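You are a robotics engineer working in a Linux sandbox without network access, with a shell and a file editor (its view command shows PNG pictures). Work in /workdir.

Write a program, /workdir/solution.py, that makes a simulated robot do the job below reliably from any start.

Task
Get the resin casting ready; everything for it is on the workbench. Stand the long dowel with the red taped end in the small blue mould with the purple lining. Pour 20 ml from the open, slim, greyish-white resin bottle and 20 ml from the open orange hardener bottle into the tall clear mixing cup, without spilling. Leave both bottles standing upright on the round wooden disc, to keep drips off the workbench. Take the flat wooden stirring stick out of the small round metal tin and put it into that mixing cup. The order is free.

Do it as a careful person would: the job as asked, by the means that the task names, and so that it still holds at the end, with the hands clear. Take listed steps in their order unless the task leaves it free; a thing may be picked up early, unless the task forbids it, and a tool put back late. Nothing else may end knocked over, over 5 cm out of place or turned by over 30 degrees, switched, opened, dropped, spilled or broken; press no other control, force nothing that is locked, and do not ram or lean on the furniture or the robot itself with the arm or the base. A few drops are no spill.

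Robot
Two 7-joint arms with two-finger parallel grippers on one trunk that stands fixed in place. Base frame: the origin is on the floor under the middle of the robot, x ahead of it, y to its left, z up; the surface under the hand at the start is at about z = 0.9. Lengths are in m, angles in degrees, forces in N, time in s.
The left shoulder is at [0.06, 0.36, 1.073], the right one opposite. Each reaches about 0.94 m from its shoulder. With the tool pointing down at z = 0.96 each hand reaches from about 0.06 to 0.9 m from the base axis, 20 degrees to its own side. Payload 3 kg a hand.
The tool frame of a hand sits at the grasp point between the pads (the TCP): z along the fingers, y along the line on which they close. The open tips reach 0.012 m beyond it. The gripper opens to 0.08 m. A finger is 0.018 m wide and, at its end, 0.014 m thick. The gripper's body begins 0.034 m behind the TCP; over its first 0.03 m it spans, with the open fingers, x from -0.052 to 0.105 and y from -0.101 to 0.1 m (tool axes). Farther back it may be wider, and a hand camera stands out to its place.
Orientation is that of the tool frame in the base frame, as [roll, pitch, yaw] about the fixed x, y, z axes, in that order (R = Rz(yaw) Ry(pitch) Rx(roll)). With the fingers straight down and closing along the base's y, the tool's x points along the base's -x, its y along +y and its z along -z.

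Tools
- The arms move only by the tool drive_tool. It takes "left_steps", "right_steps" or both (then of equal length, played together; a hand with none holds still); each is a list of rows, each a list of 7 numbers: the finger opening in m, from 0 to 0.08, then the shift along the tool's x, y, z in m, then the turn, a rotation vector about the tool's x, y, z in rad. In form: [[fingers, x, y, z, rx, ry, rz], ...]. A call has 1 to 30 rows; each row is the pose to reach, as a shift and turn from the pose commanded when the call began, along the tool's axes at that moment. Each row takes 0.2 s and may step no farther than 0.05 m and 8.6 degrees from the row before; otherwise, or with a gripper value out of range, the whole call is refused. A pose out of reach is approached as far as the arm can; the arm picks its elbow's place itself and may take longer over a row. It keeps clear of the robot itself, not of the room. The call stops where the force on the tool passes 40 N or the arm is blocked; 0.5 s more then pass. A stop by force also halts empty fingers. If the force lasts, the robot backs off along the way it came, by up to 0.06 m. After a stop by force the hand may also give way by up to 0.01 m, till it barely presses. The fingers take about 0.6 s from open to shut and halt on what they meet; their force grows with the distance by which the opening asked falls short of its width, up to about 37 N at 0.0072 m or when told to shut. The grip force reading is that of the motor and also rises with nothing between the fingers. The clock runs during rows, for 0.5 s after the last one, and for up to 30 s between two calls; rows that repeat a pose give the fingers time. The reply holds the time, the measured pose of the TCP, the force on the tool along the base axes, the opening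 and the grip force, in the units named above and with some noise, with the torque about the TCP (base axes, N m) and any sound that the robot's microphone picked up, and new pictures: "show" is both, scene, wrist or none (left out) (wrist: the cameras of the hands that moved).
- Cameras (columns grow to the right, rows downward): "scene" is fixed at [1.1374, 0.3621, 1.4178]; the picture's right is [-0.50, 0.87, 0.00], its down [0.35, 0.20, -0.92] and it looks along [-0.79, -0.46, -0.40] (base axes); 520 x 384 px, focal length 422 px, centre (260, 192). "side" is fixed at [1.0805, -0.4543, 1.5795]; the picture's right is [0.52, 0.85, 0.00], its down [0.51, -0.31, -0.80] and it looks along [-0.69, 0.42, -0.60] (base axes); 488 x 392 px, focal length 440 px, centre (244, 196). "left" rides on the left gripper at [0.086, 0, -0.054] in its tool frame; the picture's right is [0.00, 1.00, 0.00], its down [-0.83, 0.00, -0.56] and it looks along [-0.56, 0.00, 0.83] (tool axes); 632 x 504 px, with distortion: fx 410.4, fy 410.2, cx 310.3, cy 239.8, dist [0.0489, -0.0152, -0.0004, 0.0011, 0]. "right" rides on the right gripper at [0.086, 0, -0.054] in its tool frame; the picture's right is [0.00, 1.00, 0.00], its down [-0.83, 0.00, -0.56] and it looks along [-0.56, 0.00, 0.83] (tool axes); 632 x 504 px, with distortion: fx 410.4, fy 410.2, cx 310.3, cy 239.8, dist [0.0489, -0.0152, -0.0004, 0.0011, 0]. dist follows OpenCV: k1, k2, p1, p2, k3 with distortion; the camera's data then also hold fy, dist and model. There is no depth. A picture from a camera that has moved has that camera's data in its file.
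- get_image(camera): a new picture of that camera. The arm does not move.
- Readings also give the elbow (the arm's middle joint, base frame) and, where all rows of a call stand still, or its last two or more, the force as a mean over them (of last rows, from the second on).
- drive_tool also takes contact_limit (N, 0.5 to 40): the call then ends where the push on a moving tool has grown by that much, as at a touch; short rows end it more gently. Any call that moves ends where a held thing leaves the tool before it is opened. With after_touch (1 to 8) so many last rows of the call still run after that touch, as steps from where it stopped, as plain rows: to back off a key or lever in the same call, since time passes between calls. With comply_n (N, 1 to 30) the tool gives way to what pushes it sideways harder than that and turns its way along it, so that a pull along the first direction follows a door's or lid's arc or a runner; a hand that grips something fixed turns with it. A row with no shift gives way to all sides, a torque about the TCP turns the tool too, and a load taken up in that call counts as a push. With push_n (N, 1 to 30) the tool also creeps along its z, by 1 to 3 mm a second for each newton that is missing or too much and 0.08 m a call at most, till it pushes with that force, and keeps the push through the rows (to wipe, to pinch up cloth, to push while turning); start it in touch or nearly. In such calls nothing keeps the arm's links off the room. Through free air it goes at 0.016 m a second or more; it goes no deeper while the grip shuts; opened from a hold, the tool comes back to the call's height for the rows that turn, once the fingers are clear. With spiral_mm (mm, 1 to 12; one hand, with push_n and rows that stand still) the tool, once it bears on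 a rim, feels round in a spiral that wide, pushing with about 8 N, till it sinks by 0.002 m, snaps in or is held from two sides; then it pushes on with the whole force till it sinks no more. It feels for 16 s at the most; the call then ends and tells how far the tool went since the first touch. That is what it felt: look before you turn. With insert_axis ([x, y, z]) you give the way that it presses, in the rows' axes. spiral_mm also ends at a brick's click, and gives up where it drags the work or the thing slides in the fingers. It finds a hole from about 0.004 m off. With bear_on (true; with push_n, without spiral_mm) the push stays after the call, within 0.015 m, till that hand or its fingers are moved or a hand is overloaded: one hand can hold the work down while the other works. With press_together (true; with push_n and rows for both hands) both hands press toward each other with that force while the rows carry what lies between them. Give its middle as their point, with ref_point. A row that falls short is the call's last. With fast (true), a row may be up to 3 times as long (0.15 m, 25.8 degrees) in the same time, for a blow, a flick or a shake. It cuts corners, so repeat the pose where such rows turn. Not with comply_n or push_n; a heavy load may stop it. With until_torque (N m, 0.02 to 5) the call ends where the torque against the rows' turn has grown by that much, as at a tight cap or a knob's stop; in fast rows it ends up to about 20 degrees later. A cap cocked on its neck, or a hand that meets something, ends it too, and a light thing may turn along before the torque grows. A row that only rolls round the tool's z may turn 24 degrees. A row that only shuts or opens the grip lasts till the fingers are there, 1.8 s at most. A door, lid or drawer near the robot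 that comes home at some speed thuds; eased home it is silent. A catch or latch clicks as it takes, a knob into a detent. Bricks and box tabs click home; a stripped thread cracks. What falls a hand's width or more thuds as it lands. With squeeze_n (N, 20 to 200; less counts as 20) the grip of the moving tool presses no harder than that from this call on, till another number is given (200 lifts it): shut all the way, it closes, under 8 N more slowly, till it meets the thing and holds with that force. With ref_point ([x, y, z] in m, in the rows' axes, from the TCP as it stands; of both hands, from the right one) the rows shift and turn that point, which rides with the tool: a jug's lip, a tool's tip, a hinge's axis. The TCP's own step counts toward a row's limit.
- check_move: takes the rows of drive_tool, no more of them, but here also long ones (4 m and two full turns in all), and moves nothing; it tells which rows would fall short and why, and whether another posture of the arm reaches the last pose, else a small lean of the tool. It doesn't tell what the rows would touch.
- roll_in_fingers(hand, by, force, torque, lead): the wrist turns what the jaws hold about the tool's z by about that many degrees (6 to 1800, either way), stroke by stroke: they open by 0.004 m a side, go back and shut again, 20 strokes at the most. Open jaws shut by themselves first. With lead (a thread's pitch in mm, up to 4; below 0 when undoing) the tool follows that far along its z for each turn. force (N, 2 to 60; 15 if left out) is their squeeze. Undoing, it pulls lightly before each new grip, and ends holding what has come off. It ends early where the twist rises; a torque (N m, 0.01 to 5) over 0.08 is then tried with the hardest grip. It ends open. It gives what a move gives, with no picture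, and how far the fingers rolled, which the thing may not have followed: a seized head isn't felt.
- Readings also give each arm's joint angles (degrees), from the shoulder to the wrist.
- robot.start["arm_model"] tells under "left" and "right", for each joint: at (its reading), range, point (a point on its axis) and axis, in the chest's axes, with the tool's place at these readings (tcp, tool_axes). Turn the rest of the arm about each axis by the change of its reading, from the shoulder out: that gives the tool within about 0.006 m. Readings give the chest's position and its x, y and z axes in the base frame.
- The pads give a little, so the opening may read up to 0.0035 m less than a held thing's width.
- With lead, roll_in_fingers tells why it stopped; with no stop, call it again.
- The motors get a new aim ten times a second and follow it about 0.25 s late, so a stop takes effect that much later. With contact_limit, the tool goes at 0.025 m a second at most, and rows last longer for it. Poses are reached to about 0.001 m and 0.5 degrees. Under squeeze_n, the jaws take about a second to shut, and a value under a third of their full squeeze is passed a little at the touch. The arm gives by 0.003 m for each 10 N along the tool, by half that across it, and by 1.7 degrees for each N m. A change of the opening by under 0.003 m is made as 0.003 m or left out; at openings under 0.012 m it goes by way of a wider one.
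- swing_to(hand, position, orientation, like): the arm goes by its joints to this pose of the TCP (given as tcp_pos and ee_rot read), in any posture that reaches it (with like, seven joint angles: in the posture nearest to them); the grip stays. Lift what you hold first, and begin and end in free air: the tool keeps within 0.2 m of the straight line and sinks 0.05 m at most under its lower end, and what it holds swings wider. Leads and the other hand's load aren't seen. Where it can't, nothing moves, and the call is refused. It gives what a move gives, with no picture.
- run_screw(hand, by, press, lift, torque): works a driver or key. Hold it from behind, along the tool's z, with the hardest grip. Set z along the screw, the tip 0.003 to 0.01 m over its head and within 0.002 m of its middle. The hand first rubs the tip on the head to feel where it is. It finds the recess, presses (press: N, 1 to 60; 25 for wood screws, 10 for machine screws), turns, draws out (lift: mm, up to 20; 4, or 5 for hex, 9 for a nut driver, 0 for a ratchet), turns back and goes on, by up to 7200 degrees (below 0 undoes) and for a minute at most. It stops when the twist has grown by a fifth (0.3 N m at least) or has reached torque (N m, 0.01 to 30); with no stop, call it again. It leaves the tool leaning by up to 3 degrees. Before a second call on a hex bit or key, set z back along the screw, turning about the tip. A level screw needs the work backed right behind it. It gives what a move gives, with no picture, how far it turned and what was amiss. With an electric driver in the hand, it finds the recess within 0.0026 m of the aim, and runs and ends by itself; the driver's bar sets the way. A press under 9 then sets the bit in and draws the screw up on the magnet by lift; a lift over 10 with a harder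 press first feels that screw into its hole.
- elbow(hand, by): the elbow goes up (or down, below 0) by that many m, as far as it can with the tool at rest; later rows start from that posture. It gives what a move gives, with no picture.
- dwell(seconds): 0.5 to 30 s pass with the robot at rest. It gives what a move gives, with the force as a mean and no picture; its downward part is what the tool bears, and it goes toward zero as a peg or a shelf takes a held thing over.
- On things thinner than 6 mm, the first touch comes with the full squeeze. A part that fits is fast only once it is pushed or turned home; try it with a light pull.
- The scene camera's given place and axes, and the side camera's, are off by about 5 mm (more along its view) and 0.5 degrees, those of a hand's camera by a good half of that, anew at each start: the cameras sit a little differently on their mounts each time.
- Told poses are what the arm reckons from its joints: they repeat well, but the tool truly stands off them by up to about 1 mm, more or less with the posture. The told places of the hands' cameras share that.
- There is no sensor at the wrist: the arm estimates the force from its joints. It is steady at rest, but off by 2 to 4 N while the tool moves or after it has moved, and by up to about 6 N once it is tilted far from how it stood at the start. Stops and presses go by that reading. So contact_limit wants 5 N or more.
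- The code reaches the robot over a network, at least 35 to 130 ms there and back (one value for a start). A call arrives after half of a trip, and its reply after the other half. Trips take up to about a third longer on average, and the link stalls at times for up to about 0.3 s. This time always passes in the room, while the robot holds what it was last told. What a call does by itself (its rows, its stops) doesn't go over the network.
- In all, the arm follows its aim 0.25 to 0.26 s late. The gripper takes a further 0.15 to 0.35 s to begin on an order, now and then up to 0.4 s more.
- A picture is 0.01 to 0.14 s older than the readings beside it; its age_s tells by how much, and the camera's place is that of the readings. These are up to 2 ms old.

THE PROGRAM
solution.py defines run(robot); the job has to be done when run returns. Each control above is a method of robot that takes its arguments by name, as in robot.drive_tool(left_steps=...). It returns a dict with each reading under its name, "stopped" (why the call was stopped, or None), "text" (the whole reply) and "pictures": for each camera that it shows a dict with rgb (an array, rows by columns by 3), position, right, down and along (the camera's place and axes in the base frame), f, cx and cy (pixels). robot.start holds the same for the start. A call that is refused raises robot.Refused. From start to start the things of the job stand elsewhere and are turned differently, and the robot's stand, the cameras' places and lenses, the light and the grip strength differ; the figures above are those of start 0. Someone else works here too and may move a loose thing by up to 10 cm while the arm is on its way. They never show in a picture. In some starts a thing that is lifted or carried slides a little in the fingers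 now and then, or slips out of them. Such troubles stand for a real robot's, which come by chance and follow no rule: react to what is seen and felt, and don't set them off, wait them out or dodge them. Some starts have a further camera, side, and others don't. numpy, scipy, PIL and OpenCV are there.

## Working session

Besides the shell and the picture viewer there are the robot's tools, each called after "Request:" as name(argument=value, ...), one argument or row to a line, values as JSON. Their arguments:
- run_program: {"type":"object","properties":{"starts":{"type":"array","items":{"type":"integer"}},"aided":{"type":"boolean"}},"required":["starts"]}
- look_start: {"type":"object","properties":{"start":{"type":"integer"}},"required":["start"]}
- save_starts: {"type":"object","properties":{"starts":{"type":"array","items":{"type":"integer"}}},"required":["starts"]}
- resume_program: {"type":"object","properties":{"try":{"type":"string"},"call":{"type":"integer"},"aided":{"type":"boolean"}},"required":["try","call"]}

Start 0 reads:
clock: 0.0
left_tcp_pos: [0.506, 0.1741, 1.3319]
left_ee_rot: [179.9, 0.0, 180.0]
left_wrist_force: [0.0, 0.0, 0.0]
left_ft_torque: [0.0, 0.0, 0.0]
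left_gripper_width: 0.08
left_finger_force: 0.0
left_joint angles: [15.4, -9.7, 6.3, 90.8, 1.0, 98.8, 21.8]
left_elbow: [0.084, 0.344, 1.398]
right_tcp_pos: [0.6082, -0.3285, 1.2447]
right_ee_rot: [-180.0, -0.1, -180.0]
right_wrist_force: [0.0, 0.0, 0.0]
right_ft_torque: [0.0, 0.0, 0.0]
right_gripper_width: 0.08
right_finger_force: 0.0
right_joint angles: [3.2, -1.7, 0.0, 94.9, 0.0, 86.8, 3.3]
right_elbow: [0.1328, -0.3559, 1.3912]
chest position: [0.0, -0.0, 1.0729]
chest axes: [[1.0, 0.0, 0.0], [0.0, 1.0, 0.0], [0.0, 0.0, 1.0]]
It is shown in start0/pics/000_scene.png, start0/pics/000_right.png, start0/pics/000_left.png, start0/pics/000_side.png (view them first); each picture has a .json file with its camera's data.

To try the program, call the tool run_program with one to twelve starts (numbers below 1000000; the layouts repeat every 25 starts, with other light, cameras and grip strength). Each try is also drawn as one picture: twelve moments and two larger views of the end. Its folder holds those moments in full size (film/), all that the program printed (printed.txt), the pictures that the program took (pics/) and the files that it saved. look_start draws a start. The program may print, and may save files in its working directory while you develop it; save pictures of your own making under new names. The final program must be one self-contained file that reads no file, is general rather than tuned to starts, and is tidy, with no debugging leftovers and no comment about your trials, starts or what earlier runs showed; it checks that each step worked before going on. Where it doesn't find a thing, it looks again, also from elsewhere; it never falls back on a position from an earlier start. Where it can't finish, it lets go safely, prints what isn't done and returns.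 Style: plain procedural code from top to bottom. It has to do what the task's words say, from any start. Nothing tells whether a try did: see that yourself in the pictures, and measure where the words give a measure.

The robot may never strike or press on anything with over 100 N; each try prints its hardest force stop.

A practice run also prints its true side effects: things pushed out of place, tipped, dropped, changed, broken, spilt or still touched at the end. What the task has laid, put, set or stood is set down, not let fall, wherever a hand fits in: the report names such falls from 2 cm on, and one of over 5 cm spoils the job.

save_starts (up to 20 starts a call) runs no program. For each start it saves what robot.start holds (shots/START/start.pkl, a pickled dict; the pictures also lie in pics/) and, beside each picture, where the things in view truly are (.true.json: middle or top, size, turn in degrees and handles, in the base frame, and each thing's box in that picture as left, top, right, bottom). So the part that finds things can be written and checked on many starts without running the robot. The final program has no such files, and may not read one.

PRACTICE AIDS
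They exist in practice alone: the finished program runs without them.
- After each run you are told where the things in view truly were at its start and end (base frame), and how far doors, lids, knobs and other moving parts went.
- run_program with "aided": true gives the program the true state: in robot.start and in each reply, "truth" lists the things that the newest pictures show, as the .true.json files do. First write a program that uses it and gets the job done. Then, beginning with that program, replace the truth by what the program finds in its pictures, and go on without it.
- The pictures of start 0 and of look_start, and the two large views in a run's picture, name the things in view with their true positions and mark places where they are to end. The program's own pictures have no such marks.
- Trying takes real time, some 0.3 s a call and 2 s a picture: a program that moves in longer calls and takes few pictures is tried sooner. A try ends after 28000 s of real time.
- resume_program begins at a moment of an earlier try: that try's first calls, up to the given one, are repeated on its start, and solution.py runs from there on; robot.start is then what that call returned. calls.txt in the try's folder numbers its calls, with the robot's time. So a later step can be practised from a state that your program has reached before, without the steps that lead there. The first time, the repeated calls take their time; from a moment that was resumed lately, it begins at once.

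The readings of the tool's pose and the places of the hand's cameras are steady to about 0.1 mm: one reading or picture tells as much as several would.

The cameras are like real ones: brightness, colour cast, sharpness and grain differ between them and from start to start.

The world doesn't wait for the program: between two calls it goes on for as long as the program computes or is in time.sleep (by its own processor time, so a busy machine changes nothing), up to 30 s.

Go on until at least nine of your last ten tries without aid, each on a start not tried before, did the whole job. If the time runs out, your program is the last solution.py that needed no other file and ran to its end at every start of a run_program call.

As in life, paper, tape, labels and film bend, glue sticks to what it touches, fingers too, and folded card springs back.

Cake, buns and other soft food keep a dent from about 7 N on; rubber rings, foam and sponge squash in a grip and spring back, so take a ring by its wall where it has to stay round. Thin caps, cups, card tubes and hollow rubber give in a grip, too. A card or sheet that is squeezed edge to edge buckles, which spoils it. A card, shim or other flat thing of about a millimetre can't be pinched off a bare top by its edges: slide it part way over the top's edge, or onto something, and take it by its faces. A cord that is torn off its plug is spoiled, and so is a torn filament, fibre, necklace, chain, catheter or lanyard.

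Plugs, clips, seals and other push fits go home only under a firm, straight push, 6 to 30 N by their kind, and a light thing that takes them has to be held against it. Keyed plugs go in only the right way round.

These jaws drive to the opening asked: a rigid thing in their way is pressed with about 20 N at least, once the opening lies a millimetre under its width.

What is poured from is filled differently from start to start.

```bash
cd /workdir; ls -laR . | head -50; cat start0/pics/*.json; nproc; free -g; python3 -V; pip list 2>/dev/null
```

```text
.:
total 16
drwxr-xr-x  4 agent agent 4096 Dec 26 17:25 .
drwxr-xr-x 22 root  root  4096 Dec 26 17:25 ..
drwxr-xr-x  2 agent agent 4096 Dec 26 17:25 pics
drwxr-xr-x  3 agent agent 4096 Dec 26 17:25 start0

./pics:
total 8
drwxr-xr-x 2 agent agent 4096 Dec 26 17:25 .
drwxr-xr-x 4 agent agent 4096 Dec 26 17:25 ..

./start0:
total 12
drwxr-xr-x 3 agent agent 4096 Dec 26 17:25 .
drwxr-xr-x 4 agent agent 4096 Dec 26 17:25 ..
drwxr-xr-x 2 agent agent 4096 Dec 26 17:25 pics

./start0/pics:
total 1564
drwxr-xr-x 2 agent agent   4096 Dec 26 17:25 .
drwxr-xr-x 3 agent agent   4096 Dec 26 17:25 ..
-rw-r--r-- 1 agent agent    273 Jan  1  1970 000_left.json
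-rw-r--r-- 1 agent agent 492875 Jan  1  1970 000_left.png
-rw-r--r-- 1 agent agent    275 Jan  1  1970 000_right.json
-rw-r--r-- 1 agent agent 370523 Jan  1  1970 000_right.png
-rw-r--r-- 1 agent agent    196 Jan  1  1970 000_scene.json
-rw-r--r-- 1 agent agent 339236 Jan  1  1970 000_scene.png
-rw-r--r-- 1 agent agent    197 Jan  1  1970 000_side.json
-rw-r--r-- 1 agent agent 366890 Jan  1  1970 000_side.png
{"position": [0.4193, 0.1739, 1.3858], "right": [0.0006, 1.0, 0.0003], "down": [0.8264, -0.0007, 0.563], "along": [0.563, -0.0001, -0.8264], "f": 410.4, "cx": 310.3, "cy": 239.8, "fy": 410.2, "dist": [0.0489, -0.0152, -0.0004, 0.0011, 0], "model": "radial", "age_s": 0.025}{"position": [0.5218, -0.3285, 1.2988], "right": [0.0008, 1.0, -0.0004], "down": [0.827, -0.0005, 0.5623], "along": [0.5623, -0.0008, -0.827], "f": 410.4, "cx": 310.3, "cy": 239.8, "fy": 410.2, "dist": [0.0489, -0.0152, -0.0004, 0.0011, 0], "model": "radial", "age_s": 0.043}{"position": [1.1374, 0.3621, 1.4178], "right": [-0.4989, 0.8667, 0.0], "down": [0.3476, 0.2001, -0.916], "along": [-0.7939, -0.457, -0.4011], "f": 421.9, "cx": 260.0, "cy": 192.0, "age_s": 0.044}{"position": [1.0805, -0.4543, 1.5795], "right": [0.5189, 0.8548, 0.0], "down": [0.5091, -0.309, -0.8033], "along": [-0.6867, 0.4169, -0.5955], "f": 440.3, "cx": 244.0, "cy": 196.0, "age_s": 0.041}2
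               total        used        free      shared  buff/cache   available
Mem:               3           0           3           0           0           3
Swap:              0           0           0
Python 3.13.15
```

View /workdir/start0/pics/000_scene.png

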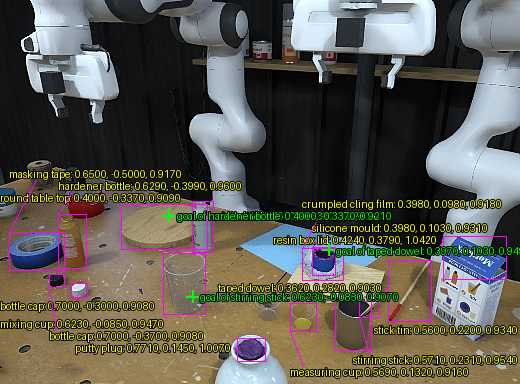

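View /workdir/start0/pics/000_right.png

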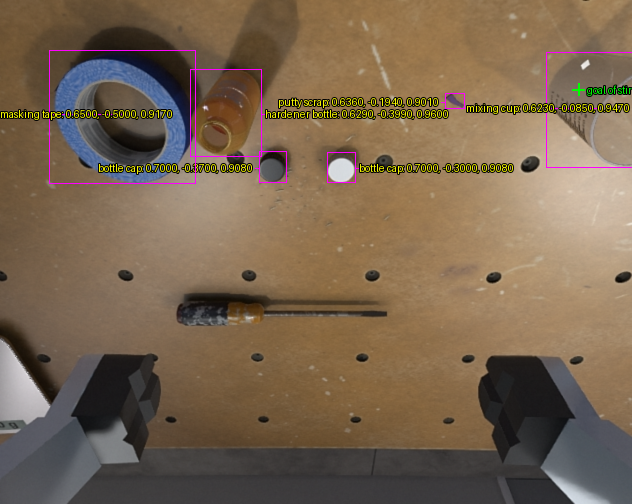

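View /workdir/start0/pics/000_left.png

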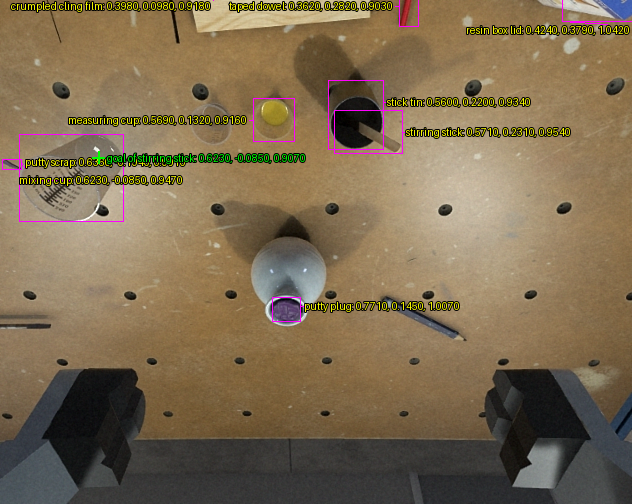

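View /workdir/start0/pics/000_side.png

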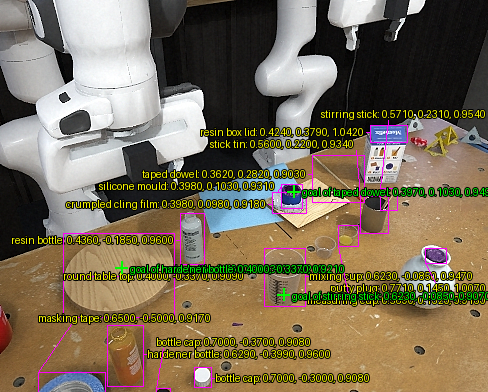

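Request:
save_starts(
  starts=[0,1,2,3,4,5,6,7,8,9,10,11,12,13,14],
)

```text
shots/0: start.pkl, pics/000_scene.true.json, pics/000_right.true.json, pics/000_left.true.json, pics/000_side.true.json
shots/1: start.pkl, pics/000_scene.true.json, pics/000_right.true.json, pics/000_left.true.json, pics/000_side.true.json
shots/2: start.pkl, pics/000_scene.true.json, pics/000_right.true.json, pics/000_left.true.json, pics/000_side.true.json
shots/3: start.pkl, pics/000_scene.true.json, pics/000_right.true.json, pics/000_left.true.json, pics/000_side.true.json
shots/4: start.pkl, pics/000_scene.true.json, pics/000_right.true.json, pics/000_left.true.json, pics/000_side.true.json
shots/5: start.pkl, pics/000_scene.true.json, pics/000_right.true.json, pics/000_left.true.json, pics/000_side.true.json
shots/6: start.pkl, pics/000_scene.true.json, pics/000_right.true.json, pics/000_left.true.json, pics/000_side.true.json
shots/7: start.pkl, pics/000_scene.true.json, pics/000_right.true.json, pics/000_left.true.json, pics/000_side.true.json
shots/8: start.pkl, pics/000_scene.true.json, pics/000_right.true.json, pics/000_left.true.json, pics/000_side.true.json
shots/9: start.pkl, pics/000_scene.true.json, pics/000_right.true.json, pics/000_left.true.json, pics/000_side.true.json
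shots/10: start.pkl, pics/000_scene.true.json, pics/000_right.true.json, pics/000_left.true.json, pics/000_side.true.json
shots/11: start.pkl, pics/000_scene.true.json, pics/000_right.true.json, pics/000_left.true.json, pics/000_side.true.json
shots/12: start.pkl, pics/000_scene.true.json, pics/000_right.true.json, pics/000_left.true.json, pics/000_side.true.json
shots/13: start.pkl, pics/000_scene.true.json, pics/000_right.true.json, pics/000_left.true.json, pics/000_side.true.json
shots/14: start.pkl, pics/000_scene.true.json, pics/000_right.true.json, pics/000_left.true.json, pics/000_side.true.json
```

```bash
cd /workdir; ls -R shots/0; for f in shots/0/pics/*.true.json; do echo $f; cat $f; echo; done; python3 -c "
import pickle
d=pickle.load(open('shots/0/start.pkl','rb'))
for k,v in d.items():
    if k=='pictures':
        for c,p in v.items(): print(c,{a:(b if a!='rgb' else b.shape) for a,b in p.items()})
    else: print(k,v)
"; python3 -c "
import numpy,scipy,cv2,PIL;print(numpy.__version__,scipy.__version__,cv2.__version__,PIL.__version__)"; python3 -c "import torch"; python3 -c "import sklearn"; python3 -c "import matplotlib"; which gcc g++ cc
```

```text
shots/0:
pics
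start.pkl

shots/0/pics:
000_left.json
000_left.png
000_left.true.json
000_right.json
000_right.png
000_right.true.json
000_scene.json
000_scene.png
000_scene.true.json
000_side.json
000_side.png
000_side.true.json
shots/0/pics/000_left.true.json
{"time_s": 0.0, "things": [{"name": "taped dowel", "centre": [0.362, 0.282, 0.903], "size": [0.24, 0.007, 0.007], "yaw": -7.0, "tilt": 0, "foot_top_z": [0.9, 0.907], "box": [399, -28, 418, 26]}, {"name": "silicone mould", "centre": [0.398, 0.103, 0.931], "size": [0.048, 0.048, 0.038], "yaw": 90.0, "tilt": 0, "foot_top_z": [0.912, 0.95]}, {"name": "resin bottle", "centre": [0.436, -0.185, 0.96], "size": [0.042, 0.042, 0.12], "yaw": 2.0, "tilt": 0, "foot_top_z": [0.9, 1.019]}, {"name": "mixing cup", "centre": [0.623, -0.085, 0.947], "size": [0.074, 0.073, 0.095], "yaw": 90.0, "tilt": 0, "foot_top_z": [0.9, 0.995], "box": [19, 134, 123, 221]}, {"name": "round table top", "centre": [0.4, -0.337, 0.909], "size": [0.22, 0.22, 0.018], "yaw": -4.0, "tilt": 0, "foot_top_z": [0.9, 0.918]}, {"name": "hardener bottle", "centre": [0.629, -0.399, 0.96], "size": [0.042, 0.042, 0.12], "yaw": -150.0, "tilt": 0, "foot_top_z": [0.9, 1.019]}, {"name": "stirring stick", "centre": [0.571, 0.231, 0.954], "size": [0.114, 0.01, 0.002], "yaw": 85.0, "tilt": 63, "foot_top_z": [0.904, 1.005], "box": [334, 110, 402, 153]}, {"name": "bottle cap", "centre": [0.7, -0.3, 0.908], "size": [0.027, 0.027, 0.016], "yaw": 90.0, "tilt": 0, "foot_top_z": [0.9, 0.916]}, {"name": "bottle cap", "centre": [0.7, -0.37, 0.908], "size": [0.027, 0.027, 0.016], "yaw": 90.0, "tilt": 0, "foot_top_z": [0.9, 0.916]}, {"name": "resin box lid", "centre": [0.424, 0.379, 1.042], "handles": [[0.414, 0.385, 1.053]], "moves": "turns", "axis": [0.5, 0.87, 0.0], "pivot": [0.443, 0.368, 1.027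], "now": 36.5, "shut_open": [0.0, 170.0], "box": [562, -33, 652, 21]}, {"name": "putty scrap", "centre": [0.636, -0.194, 0.901], "size": [0.02, 0.007, 0.002], "yaw": 62.0, "tilt": 0, "foot_top_z": [0.9, 0.902], "box": [2, 159, 21, 169]}, {"name": "masking tape", "centre": [0.65, -0.5, 0.917], "size": [0.112, 0.112, 0.034], "yaw": 90.0, "tilt": 0, "foot_top_z": [0.9, 0.934]}, {"name": "stick tin", "centre": [0.56, 0.22, 0.934], "size": [0.054, 0.054, 0.068], "yaw": 90.0, "tilt": 0, "foot_top_z": [0.9, 0.968], "box": [328, 80, 383, 149]}, {"name": "putty plug", "centre": [0.771, 0.145, 1.007], "size": [0.035, 0.034, 0.026], "yaw": 90.0, "tilt": 0, "foot_top_z": [0.994, 1.02], "box": [272, 297, 300, 321]}, {"name": "measuring cup", "centre": [0.569, 0.132, 0.916], "size": [0.042, 0.042, 0.032], "yaw": -120.0, "tilt": 0, "foot_top_z": [0.9, 0.932], "box": [253, 98, 294, 141]}, {"name": "crumpled cling film", "centre": [0.398, 0.098, 0.918], "corners": [[0.36, 0.106, 0.913], [0.404, 0.058, 0.913], [0.443, 0.096, 0.918], [0.394, 0.145, 0.912]], "top_z": 0.939, "box": [217, -28, 249, -16]}]}
shots/0/pics/000_right.true.json
{"time_s": 0.0, "things": [{"name": "taped dowel", "centre": [0.362, 0.282, 0.903], "size": [0.24, 0.007, 0.007], "yaw": -7.0, "tilt": 0, "foot_top_z": [0.9, 0.907]}, {"name": "silicone mould", "centre": [0.398, 0.103, 0.931], "size": [0.048, 0.048, 0.038], "yaw": 90.0, "tilt": 0, "foot_top_z": [0.912, 0.95]}, {"name": "resin bottle", "centre": [0.436, -0.185, 0.96], "size": [0.042, 0.042, 0.12], "yaw": 2.0, "tilt": 0, "foot_top_z": [0.9, 1.019]}, {"name": "mixing cup", "centre": [0.623, -0.085, 0.947], "size": [0.074, 0.073, 0.095], "yaw": 90.0, "tilt": 0, "foot_top_z": [0.9, 0.995], "box": [546, 52, 651, 167]}, {"name": "round table top", "centre": [0.4,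 -0.337, 0.909], "size": [0.22, 0.22, 0.018], "yaw": -4.0, "tilt": 0, "foot_top_z": [0.9, 0.918]}, {"name": "hardener bottle", "centre": [0.629, -0.399, 0.96], "size": [0.042, 0.042, 0.12], "yaw": -150.0, "tilt": 0, "foot_top_z": [0.9, 1.019], "box": [190, 69, 261, 156]}, {"name": "stirring stick", "centre": [0.571, 0.231, 0.954], "size": [0.114, 0.01, 0.002], "yaw": 85.0, "tilt": 63, "foot_top_z": [0.904, 1.005]}, {"name": "bottle cap", "centre": [0.7, -0.3, 0.908], "size": [0.027, 0.027, 0.016], "yaw": 90.0, "tilt": 0, "foot_top_z": [0.9, 0.916], "box": [327, 152, 355, 182]}, {"name": "bottle cap", "centre": [0.7, -0.37, 0.908], "size": [0.027, 0.027, 0.016], "yaw": 90.0, "tilt": 0, "foot_top_z": [0.9, 0.916], "box": [259, 151, 286, 182]}, {"name": "resin box lid", "centre": [0.424, 0.379, 1.042], "handles": [[0.414, 0.385, 1.053]], "moves": "turns", "axis": [0.5, 0.87, 0.0], "pivot": [0.443, 0.368, 1.027], "now": 36.5, "shut_open": [0.0, 170.0]}, {"name": "putty scrap", "centre": [0.636, -0.194, 0.901], "size": [0.02, 0.007, 0.002], "yaw": 62.0, "tilt": 0, "foot_top_z": [0.9, 0.902], "box": [445, 93, 464, 108]}, {"name": "masking tape", "centre": [0.65, -0.5, 0.917], "size": [0.112, 0.112, 0.034], "yaw": 90.0, "tilt": 0, "foot_top_z": [0.9, 0.934], "box": [49, 50, 195, 183]}, {"name": "stick tin", "centre": [0.56, 0.22, 0.934], "size": [0.054, 0.054, 0.068], "yaw": 90.0, "tilt": 0, "foot_top_z": [0.9, 0.968]}, {"name": "putty plug", "centre": [0.771, 0.145, 1.007], "size": [0.035, 0.034, 0.026], "yaw": 90.0, "tilt": 0, "foot_top_z": [0.994, 1.02]}, {"name": "measuring cup", "centre": [0.569, 0.132, 0.916], "size": [0.042, 0.042, 0.032], "yaw": -120.0, "tilt": 0, "foot_top_z": [0.9, 0.932]}, {"name": "crumpled cling film", "centre": [0.398, 0.098, 0.918], "corners": [[0.36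, 0.106, 0.913], [0.404, 0.058, 0.913], [0.443, 0.096, 0.918], [0.394, 0.145, 0.912]], "top_z": 0.939}]}
shots/0/pics/000_scene.true.json
{"time_s": 0.0, "things": [{"name": "taped dowel", "centre": [0.362, 0.282, 0.903], "size": [0.24, 0.007, 0.007], "yaw": -7.0, "tilt": 0, "foot_top_z": [0.9, 0.907], "box": [388, 260, 431, 321]}, {"name": "silicone mould", "centre": [0.398, 0.103, 0.931], "size": [0.048, 0.048, 0.038], "yaw": 90.0, "tilt": 0, "foot_top_z": [0.912, 0.95], "box": [312, 247, 335, 275]}, {"name": "resin bottle", "centre": [0.436, -0.185, 0.96], "size": [0.042, 0.042, 0.12], "yaw": 2.0, "tilt": 0, "foot_top_z": [0.9, 1.019], "box": [192, 201, 213, 252]}, {"name": "mixing cup", "centre": [0.623, -0.085, 0.947], "size": [0.074, 0.073, 0.095], "yaw": 90.0, "tilt": 0, "foot_top_z": [0.9, 0.995], "box": [163, 253, 205, 314]}, {"name": "round table top", "centre": [0.4, -0.337, 0.909], "size": [0.22, 0.22, 0.018], "yaw": -4.0, "tilt": 0, "foot_top_z": [0.9, 0.918], "box": [121, 204, 207, 249]}, {"name": "hardener bottle", "centre": [0.629, -0.399, 0.96], "size": [0.042, 0.042, 0.12], "yaw": -150.0, "tilt": 0, "foot_top_z": [0.9, 1.019], "box": [58, 214, 86, 268]}, {"name": "stirring stick", "centre": [0.571, 0.231, 0.954], "size": [0.114, 0.01, 0.002], "yaw": 85.0, "tilt": 63, "foot_top_z": [0.904, 1.005], "box": [359, 301, 379, 317]}, {"name": "bottle cap", "centre": [0.7, -0.3, 0.908], "size": [0.027, 0.027, 0.016], "yaw": 90.0, "tilt": 0, "foot_top_z": [0.9, 0.916], "box": [71, 283, 87, 297]}, {"name": "bottle cap", "centre": [0.7, -0.37, 0.908], "size": [0.027, 0.027, 0.016], "yaw": 90.0, "tilt": 0, "foot_top_z": [0.9, 0.916], "box": [49, 274, 64, 287]}, {"name": "resin box lid", "centre": [0.424, 0.379, 1.042], "handles": [[0.414, 0.385, 1.053]], "moves": "turns",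 "axis": [0.5, 0.87, 0.0], "pivot": [0.443, 0.368, 1.027], "now": 36.5, "shut_open": [0.0, 170.0], "box": [443, 236, 506, 279]}, {"name": "putty scrap", "centre": [0.636, -0.194, 0.901], "size": [0.02, 0.007, 0.002], "yaw": 62.0, "tilt": 0, "foot_top_z": [0.9, 0.902]}, {"name": "masking tape", "centre": [0.65, -0.5, 0.917], "size": [0.112, 0.112, 0.034], "yaw": 90.0, "tilt": 0, "foot_top_z": [0.9, 0.934], "box": [9, 232, 64, 270]}, {"name": "stick tin", "centre": [0.56, 0.22, 0.934], "size": [0.054, 0.054, 0.068], "yaw": 90.0, "tilt": 0, "foot_top_z": [0.9, 0.968], "box": [335, 297, 371, 350]}, {"name": "putty plug", "centre": [0.771, 0.145, 1.007], "size": [0.035, 0.034, 0.026], "yaw": 90.0, "tilt": 0, "foot_top_z": [0.994, 1.02], "box": [237, 338, 265, 361]}, {"name": "measuring cup", "centre": [0.569, 0.132, 0.916], "size": [0.042, 0.042, 0.032], "yaw": -120.0, "tilt": 0, "foot_top_z": [0.9, 0.932], "box": [290, 303, 316, 331]}, {"name": "crumpled cling film", "centre": [0.398, 0.098, 0.918], "corners": [[0.36, 0.106, 0.913], [0.404, 0.058, 0.913], [0.443, 0.096, 0.918], [0.394, 0.145, 0.912]], "top_z": 0.939, "box": [302, 248, 343, 280]}]}
shots/0/pics/000_side.true.json
{"time_s": 0.0, "things": [{"name": "taped dowel", "centre": [0.362, 0.282, 0.903], "size": [0.24, 0.007, 0.007], "yaw": -7.0, "tilt": 0, "foot_top_z": [0.9, 0.907], "box": [312, 155, 364, 202]}, {"name": "silicone mould", "centre": [0.398, 0.103, 0.931], "size": [0.048, 0.048, 0.038], "yaw": 90.0, "tilt": 0, "foot_top_z": [0.912, 0.95], "box": [281, 184, 302, 208]}, {"name": "resin bottle", "centre": [0.436, -0.185, 0.96], "size": [0.042, 0.042, 0.12], "yaw": 2.0, "tilt": 0, "foot_top_z": [0.9, 1.019], "box": [180, 213, 204, 264]}, {"name": "mixing cup", "centre": [0.623, -0.085, 0.947], "size": [0.074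, 0.073, 0.095], "yaw": 90.0, "tilt": 0, "foot_top_z": [0.9, 0.995], "box": [264, 248, 305, 306]}, {"name": "round table top", "centre": [0.4, -0.337, 0.909], "size": [0.22, 0.22, 0.018], "yaw": -4.0, "tilt": 0, "foot_top_z": [0.9, 0.918], "box": [63, 233, 174, 317]}, {"name": "hardener bottle", "centre": [0.629, -0.399, 0.96], "size": [0.042, 0.042, 0.12], "yaw": -150.0, "tilt": 0, "foot_top_z": [0.9, 1.019], "box": [107, 325, 143, 386]}, {"name": "stirring stick", "centre": [0.571, 0.231, 0.954], "size": [0.114, 0.01, 0.002], "yaw": 85.0, "tilt": 63, "foot_top_z": [0.904, 1.005], "box": [380, 188, 397, 210]}, {"name": "bottle cap", "centre": [0.7, -0.3, 0.908], "size": [0.027, 0.027, 0.016], "yaw": 90.0, "tilt": 0, "foot_top_z": [0.9, 0.916], "box": [194, 367, 211, 387]}, {"name": "bottle cap", "centre": [0.7, -0.37, 0.908], "size": [0.027, 0.027, 0.016], "yaw": 90.0, "tilt": 0, "foot_top_z": [0.9, 0.916], "box": [156, 388, 170, 392]}, {"name": "resin box lid", "centre": [0.424, 0.379, 1.042], "handles": [[0.414, 0.385, 1.053]], "moves": "turns", "axis": [0.5, 0.87, 0.0], "pivot": [0.443, 0.368, 1.027], "now": 36.5, "shut_open": [0.0, 170.0], "box": [370, 125, 407, 142]}, {"name": "putty scrap", "centre": [0.636, -0.194, 0.901], "size": [0.02, 0.007, 0.002], "yaw": 62.0, "tilt": 0, "foot_top_z": [0.9, 0.902]}, {"name": "masking tape", "centre": [0.65, -0.5, 0.917], "size": [0.112, 0.112, 0.034], "yaw": 90.0, "tilt": 0, "foot_top_z": [0.9, 0.934], "box": [38, 372, 105, 392]}, {"name": "stick tin", "centre": [0.56, 0.22, 0.934], "size": [0.054, 0.054, 0.068], "yaw": 90.0, "tilt": 0, "foot_top_z": [0.9, 0.968], "box": [360, 196, 388, 233]}, {"name": "putty plug", "centre": [0.771, 0.145, 1.007], "size": [0.035, 0.034, 0.026], "yaw": 90.0, "tilt": 0, "foot_top_z": [0.994,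 1.02], "box": [425, 248, 446, 263]}, {"name": "measuring cup", "centre": [0.569, 0.132, 0.916], "size": [0.042, 0.042, 0.032], "yaw": -120.0, "tilt": 0, "foot_top_z": [0.9, 0.932], "box": [338, 225, 358, 246]}, {"name": "crumpled cling film", "centre": [0.398, 0.098, 0.918], "corners": [[0.36, 0.106, 0.913], [0.404, 0.058, 0.913], [0.443, 0.096, 0.918], [0.394, 0.145, 0.912]], "top_z": 0.939, "box": [272, 192, 306, 213]}]}
stopped None
text clock: 0.0
left_tcp_pos: [0.506, 0.1741, 1.3319]
left_ee_rot: [179.9, 0.0, 180.0]
left_wrist_force: [0.0, 0.0, 0.0]
left_ft_torque: [0.0, 0.0, 0.0]
left_gripper_width: 0.08
left_finger_force: 0.0
left_joint angles: [15.4, -9.7, 6.3, 90.8, 1.0, 98.8, 21.8]
left_elbow: [0.084, 0.344, 1.398]
right_tcp_pos: [0.6082, -0.3285, 1.2447]
right_ee_rot: [-180.0, -0.1, -180.0]
right_wrist_force: [0.0, 0.0, 0.0]
right_ft_torque: [0.0, 0.0, 0.0]
right_gripper_width: 0.08
right_finger_force: 0.0
right_joint angles: [3.2, -1.7, 0.0, 94.9, 0.0, 86.8, 3.3]
right_elbow: [0.1328, -0.3559, 1.3912]
chest position: [0.0, -0.0, 1.0729]
chest axes: [[1.0, 0.0, 0.0], [0.0, 1.0, 0.0], [0.0, 0.0, 1.0]]
clock 0.0
left_tcp_pos [0.506, 0.1741, 1.3319]
left_ee_rot [179.9, 0.0, 180.0]
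left_wrist_force [0.0, 0.0, 0.0]
left_ft_torque [0.0, 0.0, 0.0]
left_gripper_width 0.08
left_finger_force 0.0
left_joint angles [15.4, -9.7, 6.3, 90.8, 1.0, 98.8, 21.8]
left_elbow [0.084, 0.344, 1.398]
right_tcp_pos [0.6082, -0.3285, 1.2447]
right_ee_rot [-180.0, -0.1, -180.0]
right_wrist_force [0.0, 0.0, 0.0]
right_ft_torque [0.0, 0.0, 0.0]
right_gripper_width 0.08
right_finger_force 0.0
right_joint angles [3.2, -1.7, 0.0, 94.9, 0.0, 86.8, 3.3]
right_elbow [0.1328, -0.3559, 1.3912]
chest position [0.0, -0.0, 1.0729]
chest axes [[1.0, 0.0, 0.0], [0.0, 1.0, 0.0], [0.0, 0.0, 1.0]]
scene {'position': array([1.1374, 0.3621, 1.4178]), 'right': array([-0.4989,  0.8667,  0.    ]), 'down': array([ 0.3476,  0.2001, -0.916 ]), 'along': array([-0.7939, -0.457 , -0.4011]), 'f': 421.9, 'cx': 260.0, 'cy': 192.0, 'age_s': 0.044, 'rgb': (384, 520, 3)}
right {'position': array([ 0.5218, -0.3285,  1.2988]), 'right': array([ 8.e-04,  1.e+00, -4.e-04]), 'down': array([ 8.270e-01, -5.000e-04,  5.623e-01]), 'along': array([ 5.623e-01, -8.000e-04, -8.270e-01]), 'f': 410.4, 'cx': 310.3, 'cy': 239.8, 'fy': 410.2, 'dist': array([ 0.0489, -0.0152, -0.0004,  0.0011,  0.    ]), 'model': 'radial', 'age_s': 0.043, 'rgb': (504, 632, 3)}
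left {'position': array([0.4193, 0.1739, 1.3858]), 'right': array([6.e-04, 1.e+00, 3.e-04]), 'down': array([ 8.264e-01, -7.000e-04,  5.630e-01]), 'along': array([ 5.630e-01, -1.000e-04, -8.264e-01]), 'f': 410.4, 'cx': 310.3, 'cy': 239.8, 'fy': 410.2, 'dist': array([ 0.0489, -0.0152, -0.0004,  0.0011,  0.    ]), 'model': 'radial', 'age_s': 0.025, 'rgb': (504, 632, 3)}
side {'position': array([ 1.0805, -0.4543,  1.5795]), 'right': array([0.5189, 0.8548, 0.    ]), 'down': array([ 0.5091, -0.309 , -0.8033]), 'along': array([-0.6867,  0.4169, -0.5955]), 'f': 440.3, 'cx': 244.0, 'cy': 196.0, 'age_s': 0.041, 'rgb': (392, 488, 3)}
arm_model {'left': {'at': [15.38, -9.73, 6.3, 90.83, 1.02, 98.84, 21.76], 'range': [[-164.0, 164.0], [-99.0, 99.0], [-164.0, 164.0], [6.0, 174.0], [-164.0, 164.0], [-33.0, 179.0], [-209.0, 119.0]], 'point': [[0.06, 0.36, 0.0], [0.06, 0.36, 0.0], [0.0085, 0.3742, 0.3115], [0.084, 0.344, 0.3253], [0.4241, 0.2066, 0.4658], [0.4241, 0.2066, 0.4658], [0.5059, 0.1741, 0.3588]], 'axis': [[0.0, 0.0, -1.0], [0.2652, 0.9642, 0.0], [0.163, -0.0448, -0.9856], [0.3679, 0.9297, 0.0186], [-0.9178, 0.3662, -0.1537], [0.3705, 0.9289, 0.001], [-0.0004, -0.0009, 1.0]], 'slides': [False, False, False, False, False, False, False], 'tcp': [0.5059, 0.1742, 0.2588], 'tool_axes': [[-1.0, -0.0003, -0.0004], [-0.0003, 1.0, 0.0009], [0.0004, 0.0009, -1.0]]}, 'right': {'at': [3.24, -1.69, 0.04, 94.93, 0.02, 86.8, 3.26], 'range': [[-164.0, 164.0], [-99.0, 99.0], [-164.0, 164.0], [6.0, 174.0], [-164.0, 164.0], [-33.0, 179.0], [-209.0, 119.0]], 'point': [[0.06, -0.36, 0.0], [0.06, -0.36, 0.0], [0.0507, -0.3605, 0.3159], [0.1331, -0.3558, 0.3183], [0.5205, -0.3336, 0.3789], [0.5205, -0.3336, 0.3789], [0.6082, -0.3285, 0.2718]], 'axis': [[0.0, 0.0, 1.0], [-0.0565, 0.9984, 0.0], [-0.0294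, -0.0017, 0.9996], [-0.0572, 0.9984, 0.0], [0.9968, 0.0571, -0.0567], [-0.0572, 0.9984, 0.0003], [-0.0009, 0.0002, -1.0]], 'slides': [False, False, False, False, False, False, False], 'tcp': [0.6081, -0.3285, 0.1718], 'tool_axes': [[-1.0, -0.0003, 0.0009], [-0.0003, 1.0, 0.0002], [-0.0009, 0.0002, -1.0]]}}
2.3.5 1.16.1 4.12.0 12.3.0Traceback (most recent call last):
  File "<string>", line 1, in <module>
    import torch
ModuleNotFoundError: No module named 'torch'
Traceback (most recent call last):
  File "<string>", line 1, in <module>
    import sklearn
ModuleNotFoundError: No module named 'sklearn'
Traceback (most recent call last):
  File "<string>", line 1, in <module>
    import matplotlib
ModuleNotFoundError: No module named 'matplotlib'
which: no gcc in (/usr/local/sbin:/usr/local/bin:/usr/sbin:/usr/bin:/sbin:/bin)
which: no g++ in (/usr/local/sbin:/usr/local/bin:/usr/sbin:/usr/bin:/sbin:/bin)
which: no cc in (/usr/local/sbin:/usr/local/bin:/usr/sbin:/usr/bin:/sbin:/bin)
```

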